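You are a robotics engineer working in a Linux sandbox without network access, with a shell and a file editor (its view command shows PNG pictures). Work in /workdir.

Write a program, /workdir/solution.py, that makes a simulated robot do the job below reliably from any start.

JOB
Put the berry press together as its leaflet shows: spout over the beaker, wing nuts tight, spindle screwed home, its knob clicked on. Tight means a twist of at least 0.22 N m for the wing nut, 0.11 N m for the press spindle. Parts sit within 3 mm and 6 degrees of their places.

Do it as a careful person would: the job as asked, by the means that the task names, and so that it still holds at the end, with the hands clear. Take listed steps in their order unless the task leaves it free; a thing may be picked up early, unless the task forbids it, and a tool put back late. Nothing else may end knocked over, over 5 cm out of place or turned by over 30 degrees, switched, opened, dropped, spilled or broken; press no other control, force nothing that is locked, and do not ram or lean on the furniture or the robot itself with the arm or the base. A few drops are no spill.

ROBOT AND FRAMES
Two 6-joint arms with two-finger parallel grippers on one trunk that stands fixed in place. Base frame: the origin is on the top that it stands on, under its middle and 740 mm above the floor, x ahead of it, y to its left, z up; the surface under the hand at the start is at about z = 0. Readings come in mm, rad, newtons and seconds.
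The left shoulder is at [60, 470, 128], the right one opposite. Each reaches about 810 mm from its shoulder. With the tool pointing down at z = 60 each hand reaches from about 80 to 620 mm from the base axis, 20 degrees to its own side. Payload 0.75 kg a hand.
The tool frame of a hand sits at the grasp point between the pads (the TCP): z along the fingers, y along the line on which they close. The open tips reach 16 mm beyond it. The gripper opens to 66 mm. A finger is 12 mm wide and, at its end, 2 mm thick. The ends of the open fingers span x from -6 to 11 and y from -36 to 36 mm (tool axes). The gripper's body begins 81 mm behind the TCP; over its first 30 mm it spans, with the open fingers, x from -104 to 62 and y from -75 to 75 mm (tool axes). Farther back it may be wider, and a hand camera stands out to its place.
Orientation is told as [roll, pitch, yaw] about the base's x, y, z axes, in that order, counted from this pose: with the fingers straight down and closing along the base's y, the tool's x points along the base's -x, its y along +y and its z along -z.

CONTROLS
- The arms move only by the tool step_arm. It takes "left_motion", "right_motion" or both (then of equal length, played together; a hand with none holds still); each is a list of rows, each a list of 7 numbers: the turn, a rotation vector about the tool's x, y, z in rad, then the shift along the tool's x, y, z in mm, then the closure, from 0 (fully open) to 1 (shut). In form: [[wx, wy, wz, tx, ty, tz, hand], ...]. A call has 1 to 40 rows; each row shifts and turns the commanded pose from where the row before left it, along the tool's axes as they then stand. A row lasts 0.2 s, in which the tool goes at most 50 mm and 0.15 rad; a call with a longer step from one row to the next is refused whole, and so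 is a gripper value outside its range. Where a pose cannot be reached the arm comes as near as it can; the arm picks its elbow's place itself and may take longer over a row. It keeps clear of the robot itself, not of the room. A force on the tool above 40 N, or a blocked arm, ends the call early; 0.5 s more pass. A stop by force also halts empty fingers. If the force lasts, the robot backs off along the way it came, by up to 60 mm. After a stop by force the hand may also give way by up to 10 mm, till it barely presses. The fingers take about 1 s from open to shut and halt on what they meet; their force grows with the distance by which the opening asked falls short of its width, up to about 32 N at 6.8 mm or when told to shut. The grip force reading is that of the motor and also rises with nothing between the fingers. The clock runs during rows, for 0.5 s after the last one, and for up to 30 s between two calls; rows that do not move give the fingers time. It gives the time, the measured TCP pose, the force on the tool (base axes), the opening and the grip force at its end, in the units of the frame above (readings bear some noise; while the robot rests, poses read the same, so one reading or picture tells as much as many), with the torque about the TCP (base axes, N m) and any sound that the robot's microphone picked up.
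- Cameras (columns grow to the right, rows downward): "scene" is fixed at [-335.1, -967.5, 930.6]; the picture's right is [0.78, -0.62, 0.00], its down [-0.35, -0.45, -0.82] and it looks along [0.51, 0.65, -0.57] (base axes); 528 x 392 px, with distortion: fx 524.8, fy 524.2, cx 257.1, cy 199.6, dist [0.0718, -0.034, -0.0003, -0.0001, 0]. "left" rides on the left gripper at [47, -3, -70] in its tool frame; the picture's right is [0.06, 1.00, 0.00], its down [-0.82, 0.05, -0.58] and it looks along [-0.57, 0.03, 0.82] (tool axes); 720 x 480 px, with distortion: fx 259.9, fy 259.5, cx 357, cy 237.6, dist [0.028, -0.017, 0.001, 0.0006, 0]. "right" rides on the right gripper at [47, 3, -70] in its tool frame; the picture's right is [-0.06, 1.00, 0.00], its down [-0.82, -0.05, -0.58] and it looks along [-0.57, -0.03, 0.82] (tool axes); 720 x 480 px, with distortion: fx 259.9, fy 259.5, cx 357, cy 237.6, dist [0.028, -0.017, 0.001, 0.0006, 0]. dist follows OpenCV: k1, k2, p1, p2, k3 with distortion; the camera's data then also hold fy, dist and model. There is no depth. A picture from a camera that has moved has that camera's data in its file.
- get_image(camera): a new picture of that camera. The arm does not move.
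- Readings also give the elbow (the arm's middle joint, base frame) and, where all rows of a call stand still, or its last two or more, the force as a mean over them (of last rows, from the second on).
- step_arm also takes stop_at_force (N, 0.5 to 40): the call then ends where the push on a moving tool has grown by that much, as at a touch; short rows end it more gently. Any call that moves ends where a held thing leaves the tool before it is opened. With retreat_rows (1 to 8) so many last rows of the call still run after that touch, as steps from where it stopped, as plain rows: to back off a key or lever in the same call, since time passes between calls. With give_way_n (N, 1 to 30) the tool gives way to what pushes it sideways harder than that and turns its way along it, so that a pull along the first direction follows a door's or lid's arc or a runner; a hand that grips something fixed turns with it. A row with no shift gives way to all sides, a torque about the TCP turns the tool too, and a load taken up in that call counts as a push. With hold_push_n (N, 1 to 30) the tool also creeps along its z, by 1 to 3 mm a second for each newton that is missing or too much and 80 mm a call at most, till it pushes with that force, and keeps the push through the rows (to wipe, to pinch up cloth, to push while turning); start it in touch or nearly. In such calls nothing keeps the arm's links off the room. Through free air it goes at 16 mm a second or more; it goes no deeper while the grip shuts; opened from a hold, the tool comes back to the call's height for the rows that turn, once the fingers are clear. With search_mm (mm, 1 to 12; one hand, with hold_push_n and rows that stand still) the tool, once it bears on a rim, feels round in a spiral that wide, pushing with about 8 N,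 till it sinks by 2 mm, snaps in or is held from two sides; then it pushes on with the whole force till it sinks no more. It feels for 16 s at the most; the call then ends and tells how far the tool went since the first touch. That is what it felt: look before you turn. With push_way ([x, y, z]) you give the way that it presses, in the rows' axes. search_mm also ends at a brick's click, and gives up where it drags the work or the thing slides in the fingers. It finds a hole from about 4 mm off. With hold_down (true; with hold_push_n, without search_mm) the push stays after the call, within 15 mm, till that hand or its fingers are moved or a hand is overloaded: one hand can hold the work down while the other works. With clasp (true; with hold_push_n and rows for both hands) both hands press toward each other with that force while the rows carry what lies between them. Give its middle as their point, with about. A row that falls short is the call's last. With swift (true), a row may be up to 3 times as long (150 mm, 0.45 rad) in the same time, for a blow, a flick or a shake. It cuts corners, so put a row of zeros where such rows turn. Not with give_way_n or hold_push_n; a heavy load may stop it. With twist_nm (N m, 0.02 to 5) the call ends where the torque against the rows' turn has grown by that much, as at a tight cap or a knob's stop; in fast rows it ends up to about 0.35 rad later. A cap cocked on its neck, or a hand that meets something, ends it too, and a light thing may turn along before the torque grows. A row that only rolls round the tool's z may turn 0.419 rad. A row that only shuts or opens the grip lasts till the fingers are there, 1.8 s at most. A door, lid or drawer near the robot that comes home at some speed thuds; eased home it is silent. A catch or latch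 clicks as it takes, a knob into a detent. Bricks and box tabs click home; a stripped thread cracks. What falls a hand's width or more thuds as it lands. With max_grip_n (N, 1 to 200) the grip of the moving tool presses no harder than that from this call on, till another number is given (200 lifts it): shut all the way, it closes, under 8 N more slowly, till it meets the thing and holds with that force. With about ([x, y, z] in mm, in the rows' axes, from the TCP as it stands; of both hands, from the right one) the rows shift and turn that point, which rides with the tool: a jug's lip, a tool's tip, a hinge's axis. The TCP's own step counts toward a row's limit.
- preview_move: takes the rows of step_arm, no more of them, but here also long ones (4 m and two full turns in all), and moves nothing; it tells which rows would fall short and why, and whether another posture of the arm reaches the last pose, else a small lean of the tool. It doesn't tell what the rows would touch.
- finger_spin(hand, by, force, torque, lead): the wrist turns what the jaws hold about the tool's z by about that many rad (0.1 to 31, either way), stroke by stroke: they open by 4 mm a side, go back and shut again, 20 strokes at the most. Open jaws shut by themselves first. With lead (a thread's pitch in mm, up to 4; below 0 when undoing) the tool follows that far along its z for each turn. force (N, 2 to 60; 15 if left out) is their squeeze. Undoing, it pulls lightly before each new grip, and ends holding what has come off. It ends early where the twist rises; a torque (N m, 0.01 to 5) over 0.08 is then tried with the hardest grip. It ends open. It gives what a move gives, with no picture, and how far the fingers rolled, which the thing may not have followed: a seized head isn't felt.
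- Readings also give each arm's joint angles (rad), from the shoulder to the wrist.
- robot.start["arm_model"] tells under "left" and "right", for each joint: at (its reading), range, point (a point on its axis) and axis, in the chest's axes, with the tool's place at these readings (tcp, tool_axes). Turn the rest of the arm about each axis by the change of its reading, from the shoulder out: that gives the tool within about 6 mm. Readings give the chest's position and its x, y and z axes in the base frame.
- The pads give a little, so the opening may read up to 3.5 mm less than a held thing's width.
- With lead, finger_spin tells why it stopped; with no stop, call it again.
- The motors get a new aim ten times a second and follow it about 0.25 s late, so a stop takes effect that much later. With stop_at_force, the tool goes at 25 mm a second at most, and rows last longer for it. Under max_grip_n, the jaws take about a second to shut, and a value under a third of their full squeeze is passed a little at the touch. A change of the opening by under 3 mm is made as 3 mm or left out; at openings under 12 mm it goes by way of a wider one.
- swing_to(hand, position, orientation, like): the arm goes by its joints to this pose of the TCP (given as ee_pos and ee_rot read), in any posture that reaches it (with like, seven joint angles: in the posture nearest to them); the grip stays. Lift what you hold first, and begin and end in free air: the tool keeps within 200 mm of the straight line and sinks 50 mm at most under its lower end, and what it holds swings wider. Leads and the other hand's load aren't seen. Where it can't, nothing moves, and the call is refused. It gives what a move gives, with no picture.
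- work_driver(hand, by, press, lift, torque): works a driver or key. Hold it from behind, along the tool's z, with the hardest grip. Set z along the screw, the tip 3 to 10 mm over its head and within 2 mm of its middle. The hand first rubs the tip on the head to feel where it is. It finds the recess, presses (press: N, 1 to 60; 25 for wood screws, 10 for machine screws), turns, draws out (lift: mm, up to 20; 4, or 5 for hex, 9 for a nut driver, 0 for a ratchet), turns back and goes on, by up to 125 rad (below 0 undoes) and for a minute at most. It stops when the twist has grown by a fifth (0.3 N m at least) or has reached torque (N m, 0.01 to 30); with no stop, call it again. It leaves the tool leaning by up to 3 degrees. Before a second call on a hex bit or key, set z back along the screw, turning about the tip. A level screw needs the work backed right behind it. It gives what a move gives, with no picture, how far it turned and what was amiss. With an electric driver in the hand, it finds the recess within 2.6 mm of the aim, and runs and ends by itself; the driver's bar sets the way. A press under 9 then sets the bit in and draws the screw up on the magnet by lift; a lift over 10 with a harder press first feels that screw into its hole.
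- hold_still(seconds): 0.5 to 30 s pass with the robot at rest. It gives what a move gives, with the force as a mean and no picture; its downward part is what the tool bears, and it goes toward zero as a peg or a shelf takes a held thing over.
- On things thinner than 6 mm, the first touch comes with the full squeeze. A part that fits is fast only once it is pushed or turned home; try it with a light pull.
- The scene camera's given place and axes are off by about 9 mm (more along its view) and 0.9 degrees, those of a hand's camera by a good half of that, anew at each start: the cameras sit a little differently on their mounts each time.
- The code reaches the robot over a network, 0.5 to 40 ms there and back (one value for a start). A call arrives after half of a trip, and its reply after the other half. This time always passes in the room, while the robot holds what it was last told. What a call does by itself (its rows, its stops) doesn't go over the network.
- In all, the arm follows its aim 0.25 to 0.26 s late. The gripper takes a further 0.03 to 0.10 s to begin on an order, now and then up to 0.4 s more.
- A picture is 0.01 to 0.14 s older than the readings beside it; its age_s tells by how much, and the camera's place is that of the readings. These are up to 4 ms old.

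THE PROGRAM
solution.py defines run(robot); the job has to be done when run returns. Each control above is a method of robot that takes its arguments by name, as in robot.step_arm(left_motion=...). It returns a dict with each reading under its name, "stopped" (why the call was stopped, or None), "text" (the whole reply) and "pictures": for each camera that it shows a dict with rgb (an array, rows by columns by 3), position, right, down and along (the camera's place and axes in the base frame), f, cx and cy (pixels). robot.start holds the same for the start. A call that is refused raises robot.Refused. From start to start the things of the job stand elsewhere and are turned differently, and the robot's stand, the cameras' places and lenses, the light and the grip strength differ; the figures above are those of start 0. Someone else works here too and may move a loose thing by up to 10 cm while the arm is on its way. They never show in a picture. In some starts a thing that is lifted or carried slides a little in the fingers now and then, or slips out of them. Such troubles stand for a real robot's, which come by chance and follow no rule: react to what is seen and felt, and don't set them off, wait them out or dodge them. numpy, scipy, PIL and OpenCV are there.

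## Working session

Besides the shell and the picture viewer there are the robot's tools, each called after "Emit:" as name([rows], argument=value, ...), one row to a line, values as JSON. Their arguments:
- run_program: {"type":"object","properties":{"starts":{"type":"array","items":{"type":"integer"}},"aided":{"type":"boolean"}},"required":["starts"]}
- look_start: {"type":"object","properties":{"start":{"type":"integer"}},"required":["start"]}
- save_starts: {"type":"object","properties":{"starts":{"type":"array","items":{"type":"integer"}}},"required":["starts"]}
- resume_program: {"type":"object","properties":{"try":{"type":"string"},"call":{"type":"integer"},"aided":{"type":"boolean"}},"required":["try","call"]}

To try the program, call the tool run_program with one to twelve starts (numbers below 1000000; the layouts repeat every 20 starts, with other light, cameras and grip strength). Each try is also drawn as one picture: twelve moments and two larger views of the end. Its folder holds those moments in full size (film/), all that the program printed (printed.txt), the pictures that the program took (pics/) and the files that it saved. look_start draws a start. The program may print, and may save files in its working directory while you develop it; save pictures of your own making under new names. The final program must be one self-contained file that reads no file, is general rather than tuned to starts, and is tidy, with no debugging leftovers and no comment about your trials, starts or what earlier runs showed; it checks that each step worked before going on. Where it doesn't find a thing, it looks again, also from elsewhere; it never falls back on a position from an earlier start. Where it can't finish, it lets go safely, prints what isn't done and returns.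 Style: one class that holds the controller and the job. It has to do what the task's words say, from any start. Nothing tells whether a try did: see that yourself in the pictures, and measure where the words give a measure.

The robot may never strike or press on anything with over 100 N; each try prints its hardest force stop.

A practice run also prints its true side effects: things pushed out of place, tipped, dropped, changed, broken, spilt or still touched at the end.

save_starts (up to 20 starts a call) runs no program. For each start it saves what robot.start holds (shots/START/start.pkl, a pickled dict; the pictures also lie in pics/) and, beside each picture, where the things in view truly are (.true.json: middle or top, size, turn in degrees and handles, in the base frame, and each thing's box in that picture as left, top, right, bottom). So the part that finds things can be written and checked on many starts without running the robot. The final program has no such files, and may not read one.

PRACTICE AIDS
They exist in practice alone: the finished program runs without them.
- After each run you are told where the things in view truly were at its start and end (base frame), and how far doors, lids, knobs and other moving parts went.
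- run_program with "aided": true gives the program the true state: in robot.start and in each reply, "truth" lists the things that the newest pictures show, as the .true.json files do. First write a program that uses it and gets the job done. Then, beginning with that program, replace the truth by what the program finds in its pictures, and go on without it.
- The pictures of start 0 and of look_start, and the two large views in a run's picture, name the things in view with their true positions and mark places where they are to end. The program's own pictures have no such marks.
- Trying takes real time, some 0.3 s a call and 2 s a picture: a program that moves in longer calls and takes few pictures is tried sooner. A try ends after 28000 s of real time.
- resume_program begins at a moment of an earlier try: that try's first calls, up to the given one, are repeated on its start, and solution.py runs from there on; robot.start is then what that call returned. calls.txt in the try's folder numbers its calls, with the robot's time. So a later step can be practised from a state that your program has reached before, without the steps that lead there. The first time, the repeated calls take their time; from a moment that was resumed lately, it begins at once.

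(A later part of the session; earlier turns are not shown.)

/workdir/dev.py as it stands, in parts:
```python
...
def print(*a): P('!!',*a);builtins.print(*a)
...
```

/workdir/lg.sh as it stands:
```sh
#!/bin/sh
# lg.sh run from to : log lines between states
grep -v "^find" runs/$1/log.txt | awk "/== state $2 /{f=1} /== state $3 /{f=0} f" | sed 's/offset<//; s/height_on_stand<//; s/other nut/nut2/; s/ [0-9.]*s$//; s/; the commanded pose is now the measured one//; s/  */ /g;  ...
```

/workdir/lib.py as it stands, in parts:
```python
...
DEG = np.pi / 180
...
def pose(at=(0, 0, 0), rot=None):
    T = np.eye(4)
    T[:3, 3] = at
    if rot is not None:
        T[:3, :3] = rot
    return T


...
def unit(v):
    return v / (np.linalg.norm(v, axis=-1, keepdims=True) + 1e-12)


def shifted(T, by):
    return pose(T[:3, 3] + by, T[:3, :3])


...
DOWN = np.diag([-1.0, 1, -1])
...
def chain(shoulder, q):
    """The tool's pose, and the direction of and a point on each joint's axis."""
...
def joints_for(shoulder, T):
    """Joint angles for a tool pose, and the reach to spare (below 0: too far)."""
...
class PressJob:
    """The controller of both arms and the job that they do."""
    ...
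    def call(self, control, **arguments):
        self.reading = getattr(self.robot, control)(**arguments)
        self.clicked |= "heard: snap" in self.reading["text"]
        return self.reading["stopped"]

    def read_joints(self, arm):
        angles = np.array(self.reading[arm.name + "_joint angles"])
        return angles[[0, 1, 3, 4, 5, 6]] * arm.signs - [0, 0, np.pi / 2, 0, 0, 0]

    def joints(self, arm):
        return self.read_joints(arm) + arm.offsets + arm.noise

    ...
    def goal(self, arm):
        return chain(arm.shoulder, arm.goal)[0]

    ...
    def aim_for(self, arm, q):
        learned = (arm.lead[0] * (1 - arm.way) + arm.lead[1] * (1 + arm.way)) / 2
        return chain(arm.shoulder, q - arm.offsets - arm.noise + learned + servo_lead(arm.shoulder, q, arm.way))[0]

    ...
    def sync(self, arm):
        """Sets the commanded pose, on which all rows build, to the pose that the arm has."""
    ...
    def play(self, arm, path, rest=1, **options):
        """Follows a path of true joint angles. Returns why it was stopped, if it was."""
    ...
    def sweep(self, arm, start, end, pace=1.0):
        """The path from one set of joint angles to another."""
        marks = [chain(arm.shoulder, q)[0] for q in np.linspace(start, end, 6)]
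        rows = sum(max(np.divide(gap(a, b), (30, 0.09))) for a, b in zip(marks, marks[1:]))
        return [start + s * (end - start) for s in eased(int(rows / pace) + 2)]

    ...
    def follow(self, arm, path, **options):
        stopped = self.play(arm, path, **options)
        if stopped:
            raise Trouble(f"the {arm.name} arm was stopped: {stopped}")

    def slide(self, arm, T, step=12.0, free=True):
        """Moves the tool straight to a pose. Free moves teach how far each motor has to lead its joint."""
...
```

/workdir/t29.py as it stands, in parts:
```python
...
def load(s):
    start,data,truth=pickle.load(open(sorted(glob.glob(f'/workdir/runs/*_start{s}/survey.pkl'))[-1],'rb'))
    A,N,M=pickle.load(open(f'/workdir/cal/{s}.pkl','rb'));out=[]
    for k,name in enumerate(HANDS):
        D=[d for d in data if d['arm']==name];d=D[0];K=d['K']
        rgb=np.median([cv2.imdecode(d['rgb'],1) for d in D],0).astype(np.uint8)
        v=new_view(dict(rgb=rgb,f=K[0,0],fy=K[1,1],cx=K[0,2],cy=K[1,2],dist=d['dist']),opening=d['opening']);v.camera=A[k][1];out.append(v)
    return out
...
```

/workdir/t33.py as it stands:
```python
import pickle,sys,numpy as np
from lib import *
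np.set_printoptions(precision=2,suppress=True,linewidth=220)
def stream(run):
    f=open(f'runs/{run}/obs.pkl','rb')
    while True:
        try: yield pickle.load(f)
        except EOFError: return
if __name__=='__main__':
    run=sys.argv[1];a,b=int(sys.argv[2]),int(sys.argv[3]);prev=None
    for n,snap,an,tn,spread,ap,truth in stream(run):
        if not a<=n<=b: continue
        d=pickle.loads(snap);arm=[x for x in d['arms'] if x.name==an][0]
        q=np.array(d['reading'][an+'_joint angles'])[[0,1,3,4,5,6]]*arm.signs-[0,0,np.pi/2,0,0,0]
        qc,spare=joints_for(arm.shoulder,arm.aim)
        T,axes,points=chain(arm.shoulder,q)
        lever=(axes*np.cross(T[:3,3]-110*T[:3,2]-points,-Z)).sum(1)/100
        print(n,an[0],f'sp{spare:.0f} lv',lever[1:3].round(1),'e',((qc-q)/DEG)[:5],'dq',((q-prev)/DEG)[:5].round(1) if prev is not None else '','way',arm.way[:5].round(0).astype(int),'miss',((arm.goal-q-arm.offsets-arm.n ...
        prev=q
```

```bash
cd /workdir && cat > t35.py <<'E'
from t33 import *
rows=pickle.load(open('servo.pkl','rb'))
groups=[];cur=[]
for r in rows:
    if cur and (r[:2]!=cur[-1][:2] or abs(r[9]-cur[-1][9])[:5].max()>12*DEG): groups.append(cur);cur=[]
    cur.append(r)
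groups.append(cur)
for g in groups:
    if len(g)<7: continue
    s=f"{g[0][0]}{g[0][1]} {g[0][2]}-{g[-1][2]} sp{np.mean([r[4] for r in g]):.0f} lv{g[0][5][1]:.1f} "
    for j in (0,1,2,4):
        s+=f'| j{j+1} '
        for w in (1,-1):
            e=[r[8][j] for r in g if r[7][j] and r[6][j]==w]
            s+=f'{np.mean(e):+.2f}~{np.std(e):.2f}({len(e)}) ' if e else '- '
    print(s)
E
python3 t35.py; sh lg.sh 022_start1 5 6 130 | head -50
```

```text
6l 322-362 sp38 lv5.3 | j1 +0.15~0.06(3) -0.05~0.10(2) | j2 +0.33~0.07(8) -1.42~0.10(4) | j3 +0.51~0.22(7) -0.16~0.06(5) | j5 -0.05~0.06(5) -0.21~0.17(6) 
3l 569-584 sp149 lv4.2 | j1 +0.12~0.00(1) -0.09~0.14(6) | j2 +0.36~0.03(5) -1.07~0.01(2) | j3 +0.50~0.11(4) -0.35~0.00(1) | j5 -0.08~0.14(5) -0.43~0.19(2) 
3l 596-611 sp30 lv4.9 | j1 +0.15~0.00(1) -0.23~0.00(1) | j2 +0.12~0.23(4) -1.31~0.12(3) | j3 +0.45~0.26(3) +0.01~0.42(4) | j5 -0.14~0.32(4) -0.09~0.25(3) 
1l 57-74 sp56 lv5.3 | j1 +0.03~0.00(1) -0.22~0.02(2) | j2 -0.83~0.00(1) -2.25~0.04(2) | j3 +0.07~0.30(4) -0.70~0.16(2) | j5 +0.06~0.23(2) -0.19~0.24(4) 
1r 129-154 sp45 lv5.3 | j1 -0.00~0.02(3) -0.17~0.00(1) | j2 -0.54~0.06(3) -2.24~0.35(5) | j3 +0.13~0.38(7) -0.83~0.08(3) | j5 +0.09~0.04(2) -0.38~0.21(8) 
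1r 234-329 sp44 lv5.1 | j1 +0.16~0.11(8) -0.03~0.08(9) | j2 -0.68~0.23(10) -2.21~0.40(14) | j3 +1.34~0.41(25) +0.64~0.33(9) | j5 -0.57~0.19(10) -0.75~0.31(26) 
1r 831-849 sp42 lv4.9 | j1 +0.07~0.00(1) -0.11~0.04(4) | j2 +0.68~0.14(3) -1.10~0.20(3) | j3 +0.17~0.36(4) -0.81~0.34(3) | j5 +0.20~0.30(3) +0.01~0.25(4) 
2l 117-132 sp43 lv5.3 | j1 +0.09~0.00(1) -0.08~0.07(3) | j2 -0.63~0.12(2) -2.06~0.03(2) | j3 -0.17~0.07(3) -0.94~0.26(3) | j5 +0.07~0.26(3) -0.17~0.04(3) 
2r 147-164 sp76 lv4.7 | j1 +0.40~0.00(1) - | j2 -0.98~0.00(1) -2.68~0.16(5) | j3 -0.22~0.18(5) -0.81~0.22(2) | j5 +1.05~0.18(2) +0.80~0.21(4) 
2r 176-191 sp66 lv4.7 | j1 +0.43~0.00(1) +0.07~0.00(1) | j2 -1.02~0.01(2) - | j3 -0.11~0.52(3) -1.14~0.12(3) | j5 +1.28~0.23(4) +0.80~0.37(3) 
2r 205-225 sp41 lv4.7 | j1 +0.42~0.00(1) +0.03~0.08(2) | j2 -0.85~0.30(3) -2.67~0.19(3) | j3 -0.73~0.16(3) -0.88~0.04(3) | j5 +1.03~0.12(3) +0.94~0.23(2) 
== state 5 bar call 204 real 772
plan right cost 0.27 w 29.6 pick lean 16 place lean 15 halfway False
207 t390 r take bar sc 0.76/224 w45.6 at [319.4 -253.6 17.9] tilt 1.0 err [0.4 -3.6 -2.1] tilt 0
209 t393 r take bar sc 0.69/237 w45.6 at [319.8 -253.6 17.7] tilt 0.6 err [0.8 -3.6 -2.3] tilt 0
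 # 212 ['stopped in row 7 (right hand): the held thing left the tool']
!! The bar needs another try: the right arm was stopped: stopped in row 7 (right hand): the held thing left the tool
plan right cost 0.33 w 29.6 pick lean 15 place lean 15 halfway False
225 t434 r take bar sc 0.79/250 w45.9 at [319.1 -256.3 18.2] tilt 0.4 err [1.1 -5.3 -1.8] tilt 0
227 t436 r take bar sc 0.77/264 w45.9 at [319.5 -256. 18.7] tilt 0.3 err [1.5 -5. -1.3] tilt 0
231 t442 r take bar sc 0.69/276 w29.9 at [321.3 -257.1 57.1] tilt 1.1 err [1.3 -6.1 -1.9] tilt 0 slid 1.4mm 0.5deg
234 t455 r put bar sc 0.63/278 w29.9 off [2.4 4.7 52. ] tilt 2.4 yaw -1 | st 0.63/140 err [-0.1 0.3 2.5] tilt 1 slid 1.1mm 1.4deg
236 t457 r put bar sc 0.62/278 w29.9 off [-0.2 2.7 38.7] tilt 0.3 yaw -0 | st 0.63/151 err [-0.6 0.7 2.2] tilt 1 slid 1.2mm 0.8deg
238 t459 r put bar sc 0.62/280 w29.9 off [-0.4 1.4 39.1] tilt 1.1 yaw -0 | st 0.64/150 err [-0.8 0.2 2.6] tilt 1 slid 1.1mm 1.9deg
240 t461 r put bar sc 0.62/278 w29.9 off [-1.1 -0. 44. ] tilt 0.6 yaw -0 | st 0.61/145 err [-0.4 -0. 2.5] tilt 1 slid 1.1mm 1.1deg
242 t464 r put bar sc 0.62/278 w29.9 off [-0.1 0. 36.6] tilt 0.4 yaw -0 | st 0.64/154 err [-0.4 -0.1 2.1] tilt 1 slid 1.1mm 1.3deg
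244 t466 r enters bar sc 0.62/278 w29.9 off [0.4 -0.3 28.8] tilt 0.2 yaw 0 | st 0.61/159 err [0.1 -0.3 2.3] tilt 1 slid 1.1mm 1.3d
246 t469 r put bar sc 0.61/268 w29.9 off [0.4 -0.2 2.3] tilt 0.3 yaw -0 | st 0.60/178 err [0. -0.2 1.8] tilt 1 slid 1.2mm 1.0deg
248 t472 r put bar sc 0.62/267 w29.9 off [0. 0.1 2. ] tilt 0.2 yaw -0 | st 0.62/175 err [-0.4 0.1 2.5] tilt 1 slid 1.1mm 1.2deg
250 t475 r put bar sc 0.63/276 w29.9 off [-0. -0.4 42.3] tilt 0.1 yaw -0 | st 0.61/142 err [-0.3 0.6 1.8] tilt 1 slid 1.3mm 1.0deg
252 t477 r put bar sc 0.63/278 w29.9 off [0.2 -0.3 40.6] tilt 0.1 yaw -0 | st 0.63/145 err [-0.2 -0.3 2.1] tilt 1 slid 1.3mm 1.0de
254 t479 r enters bar sc 0.62/278 w29.9 off [-0.2 0.9 24.6] tilt 0.3 yaw 0 | st 0.64/155 err [-0.6 -0.1 2.1] tilt 1 slid 1.2mm 1.3
256 t482 r put bar sc 0.61/266 w29.9 off [0.2 0.2 2.3] tilt 0.2 yaw 0 | st 0.63/172 err [-0.3 0.1 2.8] tilt 1 slid 1.1mm 1.5deg
258 t484 r put bar sc 0.64/267 w29.9 off [0.1 0.3 2.2] tilt 0.8 yaw 0 | st 0.62/169 err [-0.3 0.2 2.7] tilt 0 slid 1.0mm 2.5deg
260 t488 r put bar sc 0.65/274 w29.9 off [-0.7 -0.1 40.5] tilt 1.2 yaw 0 | st 0.64/138 err [0. 0.1 2. ] tilt 1 slid 1.2mm 2.0deg
262 t489 r put bar sc 0.64/275 w29.9 off [-0.1 0.9 35.8] tilt 0.6 yaw 0 | st 0.65/142 err [-0.4 -0.2 2.3] tilt 0 slid 1.2mm 2.2deg
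264 t492 r enters bar sc 0.62/275 w29.9 off [0.4 0.1 27.3] tilt 0.6 yaw 0 | st 0.65/146 err [0.1 -0.1 2.8] tilt 1 slid 1.0mm 2.5de
266 t495 r put bar sc 0.63/267 w29.9 off [0.2 0.8 2.3] tilt 0.3 yaw -0 | st 0.65/161 err [-0.2 -0.1 2.8] tilt 1 slid 1.0mm 2.9deg
268 t497 r put bar sc 0.64/261 w29.6 off [0.4 0.9 2.3] tilt 0.2 yaw -0 | st 0.63/155 err [-0.1 -0.1 2.8] tilt 1 slid 1.0mm 3.8deg
270 t500 r put bar sc 0.65/269 w29.6 off [-1. 0.1 41.9] tilt 0.6 yaw -0 | st 0.66/130 err [-0.3 0.2 2.4] tilt 1 slid 1.2mm 3.2deg
!! The bar needs another try: the bar does not go onto its seat
273 t510 r put bar sc 0.63/267 w29.6 off [2. 3.9 52.2] tilt 0.9 yaw -1 | st 0.66/124 err [-0.4 0.8 2.7] tilt 0 slid 1.1mm 3.3deg
275 t512 r put bar sc 0.65/268 w29.6 off [-0.9 1.5 42.2] tilt 0.5 yaw -0 | st 0.65/131 err [-0.3 0.6 1.8] tilt 1 slid 1.2mm 3.2deg
277 t513 r put bar sc 0.64/269 w29.6 off [-0.3 1.9 38.4] tilt 0.4 yaw -0 | st 0.67/132 err [-0.6 0.8 1.9] tilt 1 slid 1.2mm 3.2deg
279 t515 r put bar sc 0.63/267 w29.6 off [1.1 -3.7 37.4] tilt 0.7 yaw 1 | st 0.59/141 err [-0.2 0.4 1.9] tilt 1 slid 1.1mm 3.2deg
281 t517 r put bar sc 0.64/268 w29.6 off [-2.7 4. 42.9] tilt 1.1 yaw -0 | st 0.64/127 err [0. -0.3 2.4] tilt 1 slid 1.1mm 3.2deg
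283 t519 r put bar sc 0.63/269 w29.6 off [1.6 1.5 39.8] tilt 0.8 yaw -0 | st 0.66/131 err [-0.7 0.4 2.3] tilt 1 slid 1.1mm 3.2deg
285 t522 r enters bar sc 0.64/269 w29.6 off [-0.2 -0.2 31.9] tilt 0.8 yaw 0 | st 0.63/141 err [-0.5 0.6 2.4] tilt 1 slid 1.1mm 3.6
288 t530 r enters bar sc 0.63/270 w29.6 off [0.3 -0.1 29. ] tilt 0.3 yaw 0 | st 0.64/139 err [-0. -0. 2.5] tilt 1 slid 1.0mm 3.5de
290 t533 r put bar sc 0.63/264 w29.6 off [0.3 -0.6 5. ] tilt 0.8 yaw 0 | st 0.62/152 err [1.1 0.3 2.5] tilt 1 slid 1.0mm 3.4deg
292 t535 r put bar sc 0.63/259 w29.6 off [-0.4 0.9 2.3] tilt 0.7 yaw -0 | st 0.62/152 err [1.1 -0.3 2.8] tilt 0 slid 0.8mm 4.2deg
294 t538 r put bar sc 0.63/271 w29.6 off [0.4 -0.8 43. ] tilt 0.4 yaw -0 | st 0.64/131 err [1.1 0.3 2.5] tilt 1 slid 1.1mm 4.2deg
296 t539 r put bar sc 0.65/271 w29.6 off [-0.8 0.7 42.2] tilt 0.2 yaw -0 | st 0.63/129 err [1. 0.6 2.7] tilt 0 slid 1.1mm 4.2deg
298 t542 r put bar sc 0.64/271 w29.6 off [-0.5 1. 36.6] tilt 0.5 yaw 0 | st 0.66/132 err [0.2 -0.2 2.1] tilt 0 slid 1.1mm 4.3deg
300 t543 r put bar sc 0.65/271 w29.6 off [1. -0.4 39.1] tilt 0.6 yaw 0 | st 0.66/134 err [0.8 0.7 2.6] tilt 1 slid 1.1mm 4.3deg
302 t545 r put bar sc 0.64/271 w29.6 off [1.4 1.7 37.2] tilt 0.6 yaw -0 | st 0.65/133 err [1. 0.6 2.7] tilt 0 slid 1.1mm 4.3deg
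304 t547 r put bar sc 0.63/271 w29.6 off [-0.4 -0.5 38.1] tilt 0.2 yaw 0 | st 0.65/135 err [0.4 0.4 2.6] tilt 1 slid 1.0mm 4.3deg
306 t549 r enters bar sc 0.64/270 w29.6 off [0.1 -0.1 27. ] tilt 1.0 yaw 0 | st 0.65/137 err [1. -0.1 2.5] tilt 2 slid 1.0mm 3.5de
308 t552 r put bar sc 0.64/260 w29.6 off [-0.3 0.3 2.2] tilt 0.4 yaw -0 | st 0.65/152 err [0.3 0.4 2.7] tilt 1 slid 0.9mm 4.2deg
310 t554 r put bar sc 0.63/263 w29.6 off [-0.4 0.8 2.4] tilt 0.9 yaw -0 | st 0.62/148 err [0.2 0.6 2.9] tilt 0 slid 0.9mm 5.1deg
312 t558 r put bar sc 0.65/273 w29.6 off [-0.9 0.4 42.7] tilt 0.7 yaw 0 | st 0.64/130 err [-0.1 0.3 2.2] tilt 1 slid 0.9mm 5.3deg
```

```bash
cd /workdir && cat > exp12.py <<'E'
import pickle
np.set_printoptions(precision=2,suppress=True,linewidth=200)
def run(robot):
    job=PressJob(robot);arm=job.arms[1];rng=np.random.default_rng(0);log=[]
    job.sync(arm);T=job.goal(arm);job.slide(arm,shifted(T,50*Z),free=False)
    point=np.array([470,-130,235.]);out=unit((point-arm.shoulder)*[1,1,0])
    def rec(tag,T):
        r=job.reading
        log.append((tag,T,arm.aim.copy(),job.read_joints(arm),arm.way.copy(),arm.goal.copy(),r['right_ee_pos'],r['right_ee_rot'],r['right_ft_force'],r['time_s']))
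    for want in (18,45,100):
        for lean in np.arange(0,70)*DEG:
            y,z=np.cross(Z,out),np.sin(lean)*out-np.cos(lean)*Z
            T0=pose(point,np.c_[np.cross(y,z),y,z])
            if joints_for(arm.shoulder,T0)[1]>want: break
        print(want,lean/DEG)
        arm.lead=np.zeros((2,6));job.follow(arm,job.sweep(arm,arm.goal,joints_for(arm.shoulder,T0)[0]));rec((want,'go'),T0)
        for k in range(4): job.play(arm,[],rest=2);rec((want,'rest'),T0)
        for k in range(8):
            T=shifted(T0,np.r_[rng.normal(0,1.5,2),0]);job.slide(arm,T,6);rec((want,'slide'),T)
            if k%4==3: job.play(arm,[],rest=3);rec((want,'rest'),T)
        for k in range(10):
            T=shifted(T0,np.r_[rng.normal(0,1.5,2),0]);q=joints_for(arm.shoulder,T)[0]
            pre=q-np.array([.4,.9,.7,.4,-.4,.4])*DEG
            start=arm.goal=job.joints(arm)
            job.follow(arm,[(start+pre)/2,pre,pre,pre+.4*(q-pre),pre+.8*(q-pre),q]);rec((want,'same'),T)
            arm.lead=arm.lead+(1 if k==0 else .6)*(arm.goal-job.joints(arm))
            if k%4==3: job.play(arm,[],rest=3);rec((want,'rest'),T)
        for k in range(5):
            T=shifted(T0,np.r_[rng.normal(0,1.5,2),0]);q=joints_for(arm.shoulder,T)[0]
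            for tag,qq,w in (('pre',q-np.array([.4,.9,.7,.4,-.4,.4])*DEG,-1),('swing',q,1)):
                arm.way=w*np.array([1,1,1,1,-1,1.]);arm.goal=qq;arm.aim=job.aim_for(arm,qq)
                job.call("swing_to", hand=arm.name, position=arm.aim[:3, 3].tolist(),orientation=Rotation.from_matrix(arm.aim[:3, :3] @ DOWN).as_euler("xyz").tolist(),like=list(job.reading[arm.name + "_joint angles"]))
                rec((want,tag),T)
            arm.lead=arm.lead+(1 if k==0 else .6)*(arm.goal-job.joints(arm))
        job.play(arm,[],rest=3);rec((want,'rest'),T)
    pickle.dump(log,open('servo.pkl','wb'))
E
cat lib.py exp12.py > solution.py; python3 -m py_compile solution.py
```

```text
(no output)
```

Emit:
run_program(starts=[6], aided=true)

```text
start 6: the program ran to its end; ended at 151 s after 116 calls; force stops 0; side effects: none; picture: runs/023_start6/film.png
truly, at the start (base frame, mm): press stand middle [322.0, 60.0, 109.0], turned -89.0 degrees; juice beaker middle [235.0, 398.0, 30.0], turned 84.0 degrees; juice pan middle [384.0, 256.0, 20.0], turned -89.0 degrees; drain disc middle [244.0, 222.0, 21.0], turned 12.0 degrees; stave basket middle [440.0, -119.0, 44.0], turned -175.0 degrees; pressing plate middle [434.0, -235.0, 40.0], turned -93.0 degrees; cross bar middle [344.0, -236.0, 20.0], turned -82.0 degrees; wing nut middle [193.0, -169.0, 17.0], turned -105.0 degrees; wing nut middle [252.0, -194.0, 17.0], turned -159.0 degrees; press spindle middle [185.0, 221.0, 19.0], turned 117.0 degrees; spindle knob middle [205.0, -259.0, 21.0], turned -63.0 degrees; berry press board middle [327.0, 61.0, 5.0], turned -89.0 degrees; spindle block middle [417.0, 374.0, 24.0], turned -89.0 degrees; berry press leaflet middle [595.0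, 412.0, 133.0], turned -90.0 degrees
truly, at the end (base frame, mm): press stand middle [322.0, 60.0, 109.0], turned -89.0 degrees; juice beaker middle [235.0, 398.0, 30.0], turned 84.0 degrees; juice pan middle [384.0, 256.0, 20.0], turned -89.0 degrees; drain disc middle [244.0, 222.0, 21.0], turned 12.0 degrees; stave basket middle [440.0, -119.0, 44.0], turned -175.0 degrees; pressing plate middle [434.0, -235.0, 40.0], turned -93.0 degrees; cross bar middle [344.0, -236.0, 20.0], turned -82.0 degrees; wing nut middle [193.0, -169.0, 17.0], turned -105.0 degrees; wing nut middle [252.0, -194.0, 17.0], turned -159.0 degrees; press spindle middle [185.0, 221.0, 19.0], turned 117.0 degrees; spindle knob middle [205.0, -259.0, 21.0], turned -63.0 degrees; berry press board middle [327.0, 61.0, 5.0], turned -89.0 degrees; spindle block middle [417.0, 374.0, 24.0], turned -89.0 degrees; berry press leaflet middle [595.0, 412.0, 133.0], turned -90.0 degrees
18 9.0
45 17.0
100 33.0
```

```bash
cd /workdir && cat > t36.py <<'E'
from t33 import *
np.set_printoptions(precision=2,suppress=True,linewidth=220,formatter={'float':lambda x:f'{x:5.2f}'})
log=pickle.load(open(sys.argv[1],'rb'));sh=np.array([60,-470,128.])
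t0=0
for tag,T,aim,q,way,goal,p,r,F,t in log:
    qc,sp=joints_for(sh,aim);M=chain(sh,q)[0]
    if tag[1]=='pre': t0=t;continue
    print(tag[0],f'{tag[1]:5s} {t-t0:.1f}','err',(M[:3,3]-T[:3,3]).round(1),'e',((qc-q)/DEG)[[0,1,2,4]],'w',way[[0,1,2,4]].round().astype(int),'dk',(M[:3,3]-p).round(1) if tag[1]=='go' else '');t0=t
E
python3 t36.py runs/023_start6/servo.pkl
```

```text
18 go    10.3 err [-0.20 -0.60 -1.20] e [-0.08 -0.44 -0.91 -0.27] w [-1  1 -1 -1] dk [ 0.00 -0.20 -0.30]
18 rest  0.9 err [-0.00 -0.40 -0.60] e [-0.08 -0.44 -0.79 -0.27] w [-1  1 -1 -1] dk 
18 rest  1.0 err [ 0.30 -0.20 -0.50] e [-0.08 -0.44 -0.79 -0.16] w [-1  1 -1 -1] dk 
18 rest  0.9 err [ 0.30 -0.20 -0.50] e [-0.08 -0.44 -0.79 -0.16] w [-1  1 -1 -1] dk 
18 rest  1.0 err [ 0.40 -0.10 -0.20] e [-0.08 -0.44 -0.74 -0.16] w [-1  1 -1 -1] dk 
18 slide 1.1 err [ 0.60  0.40  0.60] e [ 0.04 -0.90 -0.40 -0.10] w [ 0  1 -1  0] dk 
18 slide 1.2 err [-0.60 -0.30 -1.30] e [ 0.09 -0.53 -0.51 -0.16] w [ 0  1 -1  1] dk 
18 slide 1.1 err [ 0.40 -0.30  0.30] e [ 0.11 -2.55  0.79 -0.80] w [ 1 -1  1 -1] dk 
18 slide 1.1 err [-0.10 -0.30 -0.60] e [-0.11 -0.62 -0.38 -0.30] w [-1  1 -1  1] dk 
18 rest  1.2 err [-0.00 -0.20 -0.20] e [-0.11 -0.62 -0.32 -0.30] w [-1  1 -1  1] dk 
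18 slide 1.1 err [-1.10 -0.30  1.00] e [-0.14 -2.13  0.23 -0.61] w [-1 -1  1 -1] dk 
18 slide 1.2 err [ 0.20 -1.10 -1.20] e [ 0.29 -0.23 -1.23  0.17] w [ 1  1 -1  1] dk 
18 slide 1.1 err [ 0.00  0.50  0.50] e [ 0.27 -2.11  0.17 -0.43] w [ 1 -1  1 -1] dk 
18 slide 1.2 err [ 0.90  0.40 -0.00] e [-0.21 -0.53 -0.64  0.02] w [-1  1 -1  1] dk 
18 rest  1.1 err [ 1.10  0.50  0.60] e [-0.21 -0.53 -0.53  0.02] w [-1  1 -1  1] dk 
18 same  1.9 err [-0.70  1.00 -1.00] e [ 0.10 -0.44 -0.00 -0.27] w [ 1  1  1 -1] dk 
18 same  2.0 err [ 1.00  0.30 -3.70] e [ 0.15 -0.66 -0.33  0.08] w [ 1  1  1 -1] dk 
18 same  1.9 err [-0.90  0.50 -2.40] e [ 0.00 -0.90 -0.04 -0.43] w [ 1  1  1 -1] dk 
18 same  2.0 err [ 0.40 -1.10  2.20] e [ 0.13 -0.15 -0.79  0.33] w [ 1  1  1 -1] dk 
18 rest  1.1 err [ 0.20 -1.20  1.60] e [ 0.13 -0.15 -0.91  0.33] w [ 1  1  1 -1] dk 
18 same  2.0 err [-0.80  0.70 -3.00] e [ 0.09 -0.74 -0.45 -0.18] w [ 1  1  1 -1] dk 
18 same  1.9 err [-0.60 -0.50  2.60] e [ 0.13 -0.17 -0.74  0.08] w [ 1  1  1 -1] dk 
18 same  2.0 err [ 1.50 -1.10  1.50] e [ 0.27 -0.32 -0.43  0.04] w [ 1  1  1 -1] dk 
18 same  1.9 err [-0.30  0.60  0.50] e [ 0.08 -0.17 -0.72  0.28] w [ 1  1  1 -1] dk 
18 rest  1.1 err [-0.50  0.40 -0.20] e [ 0.08 -0.17 -0.84  0.28] w [ 1  1  1 -1] dk 
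18 same  2.0 err [ 0.10  0.00 -0.30] e [ 0.18 -0.65  0.07 -0.42] w [ 1  1  1 -1] dk 
18 same  1.9 err [ 0.00 -1.20  2.50] e [ 0.26 -0.00 -0.59  0.09] w [ 1  1  1 -1] dk 
18 swing 0.8 err [ 0.20  0.00  0.20] e [ 0.24 -0.49  0.13 -0.44] w [ 1  1  1 -1] dk 
18 swing 0.8 err [-0.70  0.20  1.20] e [ 0.14  0.14 -0.78  0.27] w [ 1  1  1 -1] dk 
18 swing 0.8 err [-0.10  0.90 -0.00] e [ 0.08 -0.25 -0.19 -0.07] w [ 1  1  1 -1] dk 
18 swing 0.8 err [-0.00 -0.40 -0.50] e [ 0.15  0.02 -0.77  0.25] w [ 1  1  1 -1] dk 
18 swing 0.8 err [-0.00 -0.20  1.00] e [ 0.15 -0.09 -0.34 -0.05] w [ 1  1  1 -1] dk 
18 rest  1.1 err [ 0.30  0.10 -0.70] e [ 0.15 -0.20 -0.46  0.07] w [ 1  1  1 -1] dk 
45 go    1.4 err [-0.80 -0.30  1.30] e [ 0.24 -1.84 -0.19 -0.23] w [ 1 -1  1 -1] dk [ 0.10 -0.10  0.10]
45 rest  0.9 err [-1.00 -0.50  0.60] e [ 0.24 -1.84 -0.30 -0.23] w [ 1 -1  1 -1] dk 
45 rest  0.9 err [-1.10 -0.60  1.20] e [ 0.24 -1.78 -0.30 -0.23] w [ 1 -1  1 -1] dk 
45 rest  1.0 err [-1.10 -0.60  1.20] e [ 0.24 -1.78 -0.30 -0.23] w [ 1 -1  1 -1] dk 
45 rest  0.9 err [-1.10 -0.60  1.20] e [ 0.24 -1.78 -0.30 -0.23] w [ 1 -1  1 -1] dk 
45 slide 1.1 err [ 0.10 -0.70 -0.70] e [ 0.34 -0.34 -0.98  0.11] w [ 1  1 -1  1] dk 
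45 slide 1.2 err [-0.50  0.60  0.10] e [ 0.06 -0.42 -0.81 -0.04] w [ 1  1 -1  1] dk 
45 slide 1.1 err [-0.40 -0.50  0.70] e [-0.14 -1.85 -0.30 -0.13] w [-1 -1  1 -1] dk 
45 slide 1.2 err [ 0.00 -0.00 -0.60] e [ 0.18 -0.27 -1.06  0.16] w [ 1  1 -1  1] dk 
45 rest  1.1 err [ 0.00 -0.00 -0.60] e [ 0.18 -0.27 -1.06  0.16] w [ 1  1 -1  1] dk 
45 slide 1.2 err [ 1.30 -0.20  0.50] e [ 0.34 -2.16  0.24 -0.39] w [ 1 -1  1 -1] dk 
45 slide 1.1 err [-1.00  1.30 -1.00] e [ 0.02 -0.52 -0.76 -0.13] w [ 1  1 -1  1] dk 
45 slide 1.1 err [-1.00 -0.80  0.30] e [-0.15 -1.82 -0.29 -0.26] w [-1 -1  1 -1] dk 
45 slide 1.2 err [-0.80 -0.40  1.50] e [-0.19  0.01 -1.32  0.23] w [-1  1 -1  1] dk 
45 rest  1.1 err [-0.60 -0.20  0.40] e [-0.19 -0.10 -1.32  0.23] w [-1  1 -1  1] dk 
45 same  2.0 err [ 0.20  0.60 -1.80] e [ 0.06 -0.06 -0.71  0.28] w [ 1  1  1 -1] dk 
45 same  1.9 err [ 0.80 -0.80  0.50] e [ 0.17 -0.16 -0.43  0.05] w [ 1  1  1 -1] dk 
45 same  2.0 err [ 0.30  0.20  0.50] e [ 0.09 -0.36 -0.04 -0.25] w [ 1  1  1 -1] dk 
45 same  1.9 err [-0.20 -1.00  0.50] e [ 0.20 -0.19 -0.25 -0.28] w [ 1  1  1 -1] dk 
45 rest  1.2 err [-0.20 -1.10 -1.30] e [ 0.20 -0.30 -0.36 -0.28] w [ 1  1  1 -1] dk 
45 same  1.9 err [-0.70  1.10 -0.90] e [ 0.10 -0.17 -0.50  0.05] w [ 1  1  1 -1] dk 
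45 same  2.0 err [ 0.50 -0.40  1.10] e [ 0.17 -0.01 -0.53  0.18] w [ 1  1  1 -1] dk 
45 same  1.9 err [ 0.10 -0.00 -0.90] e [ 0.12 -0.23 -0.38 -0.04] w [ 1  1  1 -1] dk 
45 same  1.9 err [-0.50 -0.60  0.30] e [ 0.13  0.01 -0.66  0.06] w [ 1  1  1 -1] dk 
45 rest  1.2 err [-0.70 -0.80 -0.40] e [ 0.13  0.01 -0.77  0.06] w [ 1  1  1 -1] dk 
45 same  1.9 err [-0.20 -1.10  0.80] e [ 0.19  0.32 -1.07  0.38] w [ 1  1  1 -1] dk 
45 same  2.0 err [ 0.30 -0.30 -0.90] e [ 0.25 -0.07 -0.59 -0.07] w [ 1  1  1 -1] dk 
45 swing 0.8 err [-0.10  1.50  1.00] e [ 0.07 -0.04 -0.44  0.08] w [ 1  1  1 -1] dk 
45 swing 0.8 err [ 0.10 -0.40  0.20] e [ 0.10 -0.12 -0.25 -0.15] w [ 1  1  1 -1] dk 
45 swing 0.8 err [ 0.40  0.20 -0.60] e [ 0.05 -0.13 -0.40  0.11] w [ 1  1  1 -1] dk 
45 swing 0.8 err [ 0.60 -0.50 -1.70] e [ 0.17 -0.40 -0.18 -0.21] w [ 1  1  1 -1] dk 
45 swing 0.8 err [-0.20 -0.30  0.70] e [ 0.17 -0.12 -0.42 -0.01] w [ 1  1  1 -1] dk 
45 rest  1.1 err [-0.10  0.20 -1.50] e [ 0.17 -0.35 -0.42 -0.01] w [ 1  1  1 -1] dk 
100 go    1.8 err [-0.00 -1.20  1.70] e [ 0.03 -1.83  0.06 -0.65] w [-1 -1  1 -1] dk [ 0.30 -0.60 -0.10]
100 rest  0.9 err [-0.00 -1.20  1.70] e [ 0.03 -1.83  0.06 -0.65] w [-1 -1  1 -1] dk 
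100 rest  0.9 err [-0.00 -1.20  1.70] e [ 0.03 -1.83  0.06 -0.65] w [-1 -1  1 -1] dk 
100 rest  1.0 err [-0.20 -1.40  2.10] e [ 0.03 -1.71 -0.05 -0.53] w [-1 -1  1 -1] dk 
100 rest  0.9 err [-0.20 -1.40  2.10] e [ 0.03 -1.71 -0.05 -0.53] w [-1 -1  1 -1] dk 
100 slide 1.2 err [-0.40 -0.10 -1.20] e [ 0.18 -1.43 -0.28 -0.23] w [ 1  0  1 -1] dk 
100 slide 1.1 err [ 0.50  0.60  0.80] e [ 0.09 -0.47 -0.61 -0.11] w [ 1  1 -1  1] dk 
100 slide 1.1 err [ 0.40 -0.50  2.60] e [-0.10 -1.81 -0.06 -0.25] w [-1 -1  1 -1] dk 
100 slide 1.2 err [-0.50  0.50  1.20] e [ 0.05 -1.70 -0.14 -0.15] w [ 1 -1  1 -1] dk 
100 rest  1.1 err [-0.90  0.10  1.50] e [ 0.05 -1.59 -0.25 -0.15] w [ 1 -1  1 -1] dk 
100 slide 1.2 err [-0.30 -1.10 -0.70] e [ 0.12 -0.12 -1.17  0.30] w [ 1  1 -1  1] dk 
100 slide 1.1 err [-0.50  0.50  0.40] e [-0.20 -1.78  0.03 -0.17] w [-1 -1  1  1] dk 
100 slide 1.2 err [ 0.00 -0.70 -1.50] e [-0.13 -0.20 -0.38 -0.08] w [-1  1  1 -1] dk 
100 slide 1.1 err [ 0.20  0.20 -1.40] e [ 0.08 -0.39 -0.92 -0.12] w [ 1  1 -1  1] dk 
100 rest  1.1 err [ 0.60  0.60 -1.60] e [ 0.08 -0.50 -0.81 -0.12] w [ 1  1 -1  1] dk 
100 same  2.0 err [ 0.50 -0.10 -2.00] e [ 0.12 -0.49  0.13 -0.36] w [ 1  1  1 -1] dk 
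100 same  1.9 err [-0.10  0.20 -0.20] e [ 0.17 -0.45 -0.00 -0.17] w [ 1  1  1 -1] dk 
100 same  2.0 err [-0.70 -1.00  0.00] e [ 0.15 -0.17 -0.39 -0.00] w [ 1  1  1 -1] dk 
100 same  1.9 err [-0.90  1.00 -1.40] e [ 0.02 -0.40 -0.25 -0.14] w [ 1  1  1 -1] dk 
100 rest  1.2 err [-0.90  1.00 -1.40] e [ 0.02 -0.40 -0.25 -0.14] w [ 1  1  1 -1] dk 
100 same  1.9 err [ 0.40 -0.40  1.00] e [ 0.08 -0.23 -0.30  0.02] w [ 1  1  1 -1] dk 
100 same  1.9 err [ 0.40 -0.60  1.00] e [ 0.11 -0.38  0.14 -0.54] w [ 1  1  1 -1] dk 
100 same  2.0 err [-1.00  1.20 -0.60] e [-0.03 -0.35 -0.13 -0.25] w [ 1  1  1 -1] dk 
100 same  1.9 err [-0.10 -0.40  0.00] e [ 0.04 -0.16 -0.42  0.07] w [ 1  1  1 -1] dk 
100 rest  1.2 err [-0.10 -0.40  0.00] e [ 0.04 -0.16 -0.42  0.07] w [ 1  1  1 -1] dk 
100 same  1.9 err [-0.30 -0.20  1.10] e [ 0.00 -0.14 -0.22 -0.20] w [ 1  1  1 -1] dk 
100 same  2.0 err [ 0.20 -0.10 -0.40] e [ 0.03 -0.18 -0.32 -0.03] w [ 1  1  1 -1] dk 
100 swing 0.7 err [ 1.20  0.10  0.90] e [ 0.13 -0.35  0.11 -0.27] w [ 1  1  1 -1] dk 
100 swing 0.8 err [ 0.00 -1.20 -0.40] e [ 0.27 -0.39  0.19 -0.63] w [ 1  1  1 -1] dk 
100 swing 0.8 err [-0.50 -0.10 -0.60] e [ 0.22 -0.16 -0.34  0.01] w [ 1  1  1 -1] dk 
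100 swing 0.8 err [-0.30  0.10 -0.00] e [ 0.17 -0.29 -0.04 -0.39] w [ 1  1  1 -1] dk 
100 swing 0.8 err [ 0.70 -0.30 -0.10] e [ 0.26 -0.36  0.04 -0.36] w [ 1  1  1 -1] dk 
100 rest  1.1 err [ 0.00  0.50 -0.10] e [ 0.15 -0.36  0.04 -0.36] w [ 1  1  1 -1] dk 
```

```bash
cd /workdir; sh lg.sh 022_start6 8 X 125 | grep -v "screw_spindle spindle" | head -70; for s in 3 1; do sh lg.sh 022_start$s 6 8 | awk '/== state/{print n, $0; n=0} /twist 0.1 False/{n++} /twist 0.1 True/{if(n)print n" free strokes, then", $0; n=0}' | cut -c1-100; done
```

```text
== state 8 spindle call 474 real 2188
plan left cost 1.73 w 28.5 pick lean 40 place lean 60 halfway False
478 t1329 l take spindle sc 0.45/144 w44.8 at [190.8 216.6 13.9] tilt 89.3 err [3.8 -2.4 -1.1] tilt 90
!! The spindle needs another try: the spindle is not where it was
plan left cost 1.52 w 28.5 pick lean 45 place lean 45 halfway False
490 t1369 l take spindle sc 0.60/137 w44.8 at [189.7 217.3 15.3] tilt 89.8 err [2.7 -1.7 0.3] tilt 90
492 t1372 l take spindle sc 0.60/160 w44.8 at [189.6 217.4 15.5] tilt 89.8 err [2.6 -1.6 0.5] tilt 90
498 t1380 l take spindle sc 0.58/152 w28.4 at [189.2 218.8 56.5] tilt 91.0 err [2.2 -2.2 0.5] tilt 91 slid 1.2mm 2.0deg
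500 t1389 l put spindle sc 0.51/151 w28.4 off [-0.9 0.6 42.2] tilt 0.4 yaw 75 | st 0.58/89 err [-0.2 1.1 3.3] tilt 1 slid 1.3
502 t1392 l put spindle sc 0.52/152 w28.4 off [-0.6 0.3 31.1] tilt 1.3 yaw 74 | st 0.61/85 err [-0.2 1. 2.1] tilt 2 slid 1.2m
504 t1395 l enters spindle sc 0.51/147 w28.4 off [0.3 0.2 13.5] tilt 0.6 yaw 74 | st 0.64/84 err [0.7 0.6 2.6] tilt 1 slid 1.
506 t1398 l put spindle sc 0.53/147 w28.4 off [0.1 -0.2 -0.5] tilt 0.4 yaw 75 | st 0.64/82 err [0.6 0.7 2.6] tilt 0 slid 1.3m
509 t1402 l confirm_seat spindle sc 0.62/126 w38.3 off [-0.3 0.5 -0.8] tilt 0.3 yaw 76 | st 0.58/149 err [0.5 0.9 2.2] tilt 0
510 t1402 l confirm_seat spindle sc 0.63/126 w38.3 off [-0.3 0.5 -0.2] tilt 0.0 yaw 76 | st 0.60/149 err [0.3 1. 2.7] tilt 0
 twist 0.12 False -57->62 w 29.4 tz -0.06 err [1. 2.2 8.9]
 twist 0.12 False -58->62 w 29.4 tz -0.08 err [0.3 0.1 -0.8]
 twist 0.12 False -58->63 w 29.2 tz -0.05 err [0.1 -0.1 -1.8]
 twist 0.12 False -57->62 w 29.4 tz -0.04 err [0.6 0.9 1. ]
 twist 0.12 False -57->63 w 29.4 tz -0.03 err [0.7 1. -1.5]
 twist 0.12 False -57->62 w 29.2 tz -0.08 err [0.1 0.2 -1.7]
 twist 0.12 False -57->62 w 29.4 tz -0.08 err [0.5 0.4 -1.1]
 twist 0.12 False -57->62 w 29.4 tz -0.01 err [0.6 0.1 -0.5]
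 twist 0.12 False -57->63 w 29.4 tz -0.07 err [0.5 0.2 -0.2]
 twist 0.12 False -58->62 w 29.2 tz -0.07 err [-0.2 -0.4 -1.7]
 twist 0.12 False -57->63 w 29.4 tz -0.07 err [1.2 1. -0.6]
 # 582 ['stopped in row 16 (left hand): the torque grew by the amount asked']
 twist 0.12 True -57->43 w 29.2 tz 0.12 err [0.8 1. -1.2]
 # 588 ['stopped in row 10 (left hand): the torque grew by the amount asked']
 twist 0.17 True -23->-13 w 28.1 tz 0.04 err [-1.5 1.2 11.1]
== state 9 knob call 592 real 2664
plan right cost 0.96 w 55.6 pick lean 35 place lean 35 halfway False
596 t1634 r take knob sc 0.58/116 w65.9 at [206.4 -261.4 19. ] tilt 0.6 err [1.4 -2.4 -2. ] tilt 0
598 t1636 r take knob sc 0.61/132 w65.9 at [205.3 -261.2 19.4] tilt 0.4 err [0.3 -2.2 -1.6] tilt 0
604 t1644 r take knob sc 0.50/132 w54.0 at [206.4 -259. 63.8] tilt 2.2 err [1.4 -2. -0.2] tilt 1 slid 0.5mm 3.1deg
606 t1651 r put knob sc 0.45/132 w54.0 off [3.4 1.2 43.2] tilt 1.0 yaw 136 | st 0.58/27 err [0.5 0.3 1.2] tilt 4 slid 0.4mm 4
608 t1654 r put knob sc 0.49/135 w54.0 off [1.4 0.2 31.6] tilt 5.2 yaw 133 | st 0.63/28 err [1.3 -0.2 0.6] tilt 5 slid 1.0mm 
610 t1656 r put knob sc 0.50/135 w54.0 off [1.7 -0.1 30.3] tilt 1.4 yaw 134 | st 0.65/26 err [0.9 -0.1 0.4] tilt 1 slid 1.0mm
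612 t1658 r put knob sc 0.45/136 w54.0 off [0.9 0.4 18. ] tilt 0.1 yaw 137 | st 0.67/21 err [0.8 0.5 -0.4] tilt 0 slid 1.0mm 
614 t1660 r put knob sc 0.45/136 w54.0 off [-1. 0.1 19.4] tilt 0.3 yaw 135 | st 0.66/25 err [1.1 0.1 -0.8] tilt 0 slid 1.1mm 
616 t1662 r put knob sc 0.48/134 w54.0 off [2.1 -1.4 26. ] tilt 0.4 yaw 133 | st 0.67/27 err [1.3 0.6 -0.2] tilt 0 slid 1.0mm
618 t1664 r enters knob sc 0.46/132 w54.0 off [1.9 -0.8 20.2] tilt 3.2 yaw 137 | st 0.65/21 err [0.4 0.1 1.1] tilt 1 slid 0.6
621 t1673 r enters knob sc 0.46/132 w54.0 off [-1.1 0.2 11.5] tilt 1.3 yaw 135 | st 0.63/26 err [0.4 1. 0.7] tilt 4 slid 0.4m
624 t1681 r enters knob sc 0.46/132 w54.0 off [-0.2 1. 8.1] tilt 0.2 yaw 135 | st 0.64/23 err [0.3 0.7 0.3] tilt 4 slid 0.5mm
626 t1683 r put knob sc 0.45/132 w54.0 off [0.1 0.4 6.7] tilt 1.2 yaw 134 | st 0.63/26 err [1. 0.8 0.7] tilt 4 slid 0.4mm 4.1
628 t1685 r put knob sc 0.46/132 w54.0 off [-0.4 0.4 0.5] tilt 0.8 yaw 135 | st 0.65/22 err [0.4 0.8 0.5] tilt 4 slid 0.5mm 4
631 t1689 r confirm_seat knob sc 0.48/108 w65.9 off [-1.8 1.3 -1.3] tilt 1.1 yaw 135 | st 0.60/28 err [-0.1 0.9 -0.2] tilt 0
632 t1689 r confirm_seat knob sc 0.45/107 w65.9 off [-1.7 1.4 -0.8] tilt 0.0 yaw 135 | st 0.58/28 err [-0.2 1.1 0.3] tilt 0
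636 t1703 l click_knob knob sc 0.61/143 w65.9 off [-2.1 0.9 0.2] tilt 0.4 yaw 135 | st 0.70/135 err [-0.6 0.6 1.4] tilt 0
 # 642 ['heard: snap']
real 2828
 == state 6 nut call 180 real 712
12 free strokes, then  twist 0.1 True -98->49 w 23.8 tz -0.00 err [-1.1 -1.2 4.8]
0 == state 7 nut call 308 real 1364
11 free strokes, then  twist 0.1 True -111->68 w 23.8 tz -0.01 err [0.7 -1.1 -5.3]
1 free strokes, then  twist 0.1 True -114->-93 w 23.5 tz 0.01 err [-5.5 0.9 -2.2]
1 free strokes, then  twist 0.1 True -129->-73 w 24.3 tz -0.08 err [-0.7 3.2 1.6]
 == state 6 nut call 366 real 1327
12 free strokes, then  twist 0.1 True -87->114 w 23.1 tz -0.01 err [-1.1 1. 3.2]
0 == state 7 nut call 534 real 2133
13 free strokes, then  twist 0.1 True -88->40 w 23.8 tz -0.06 err [2. 1.6 1.4]
```

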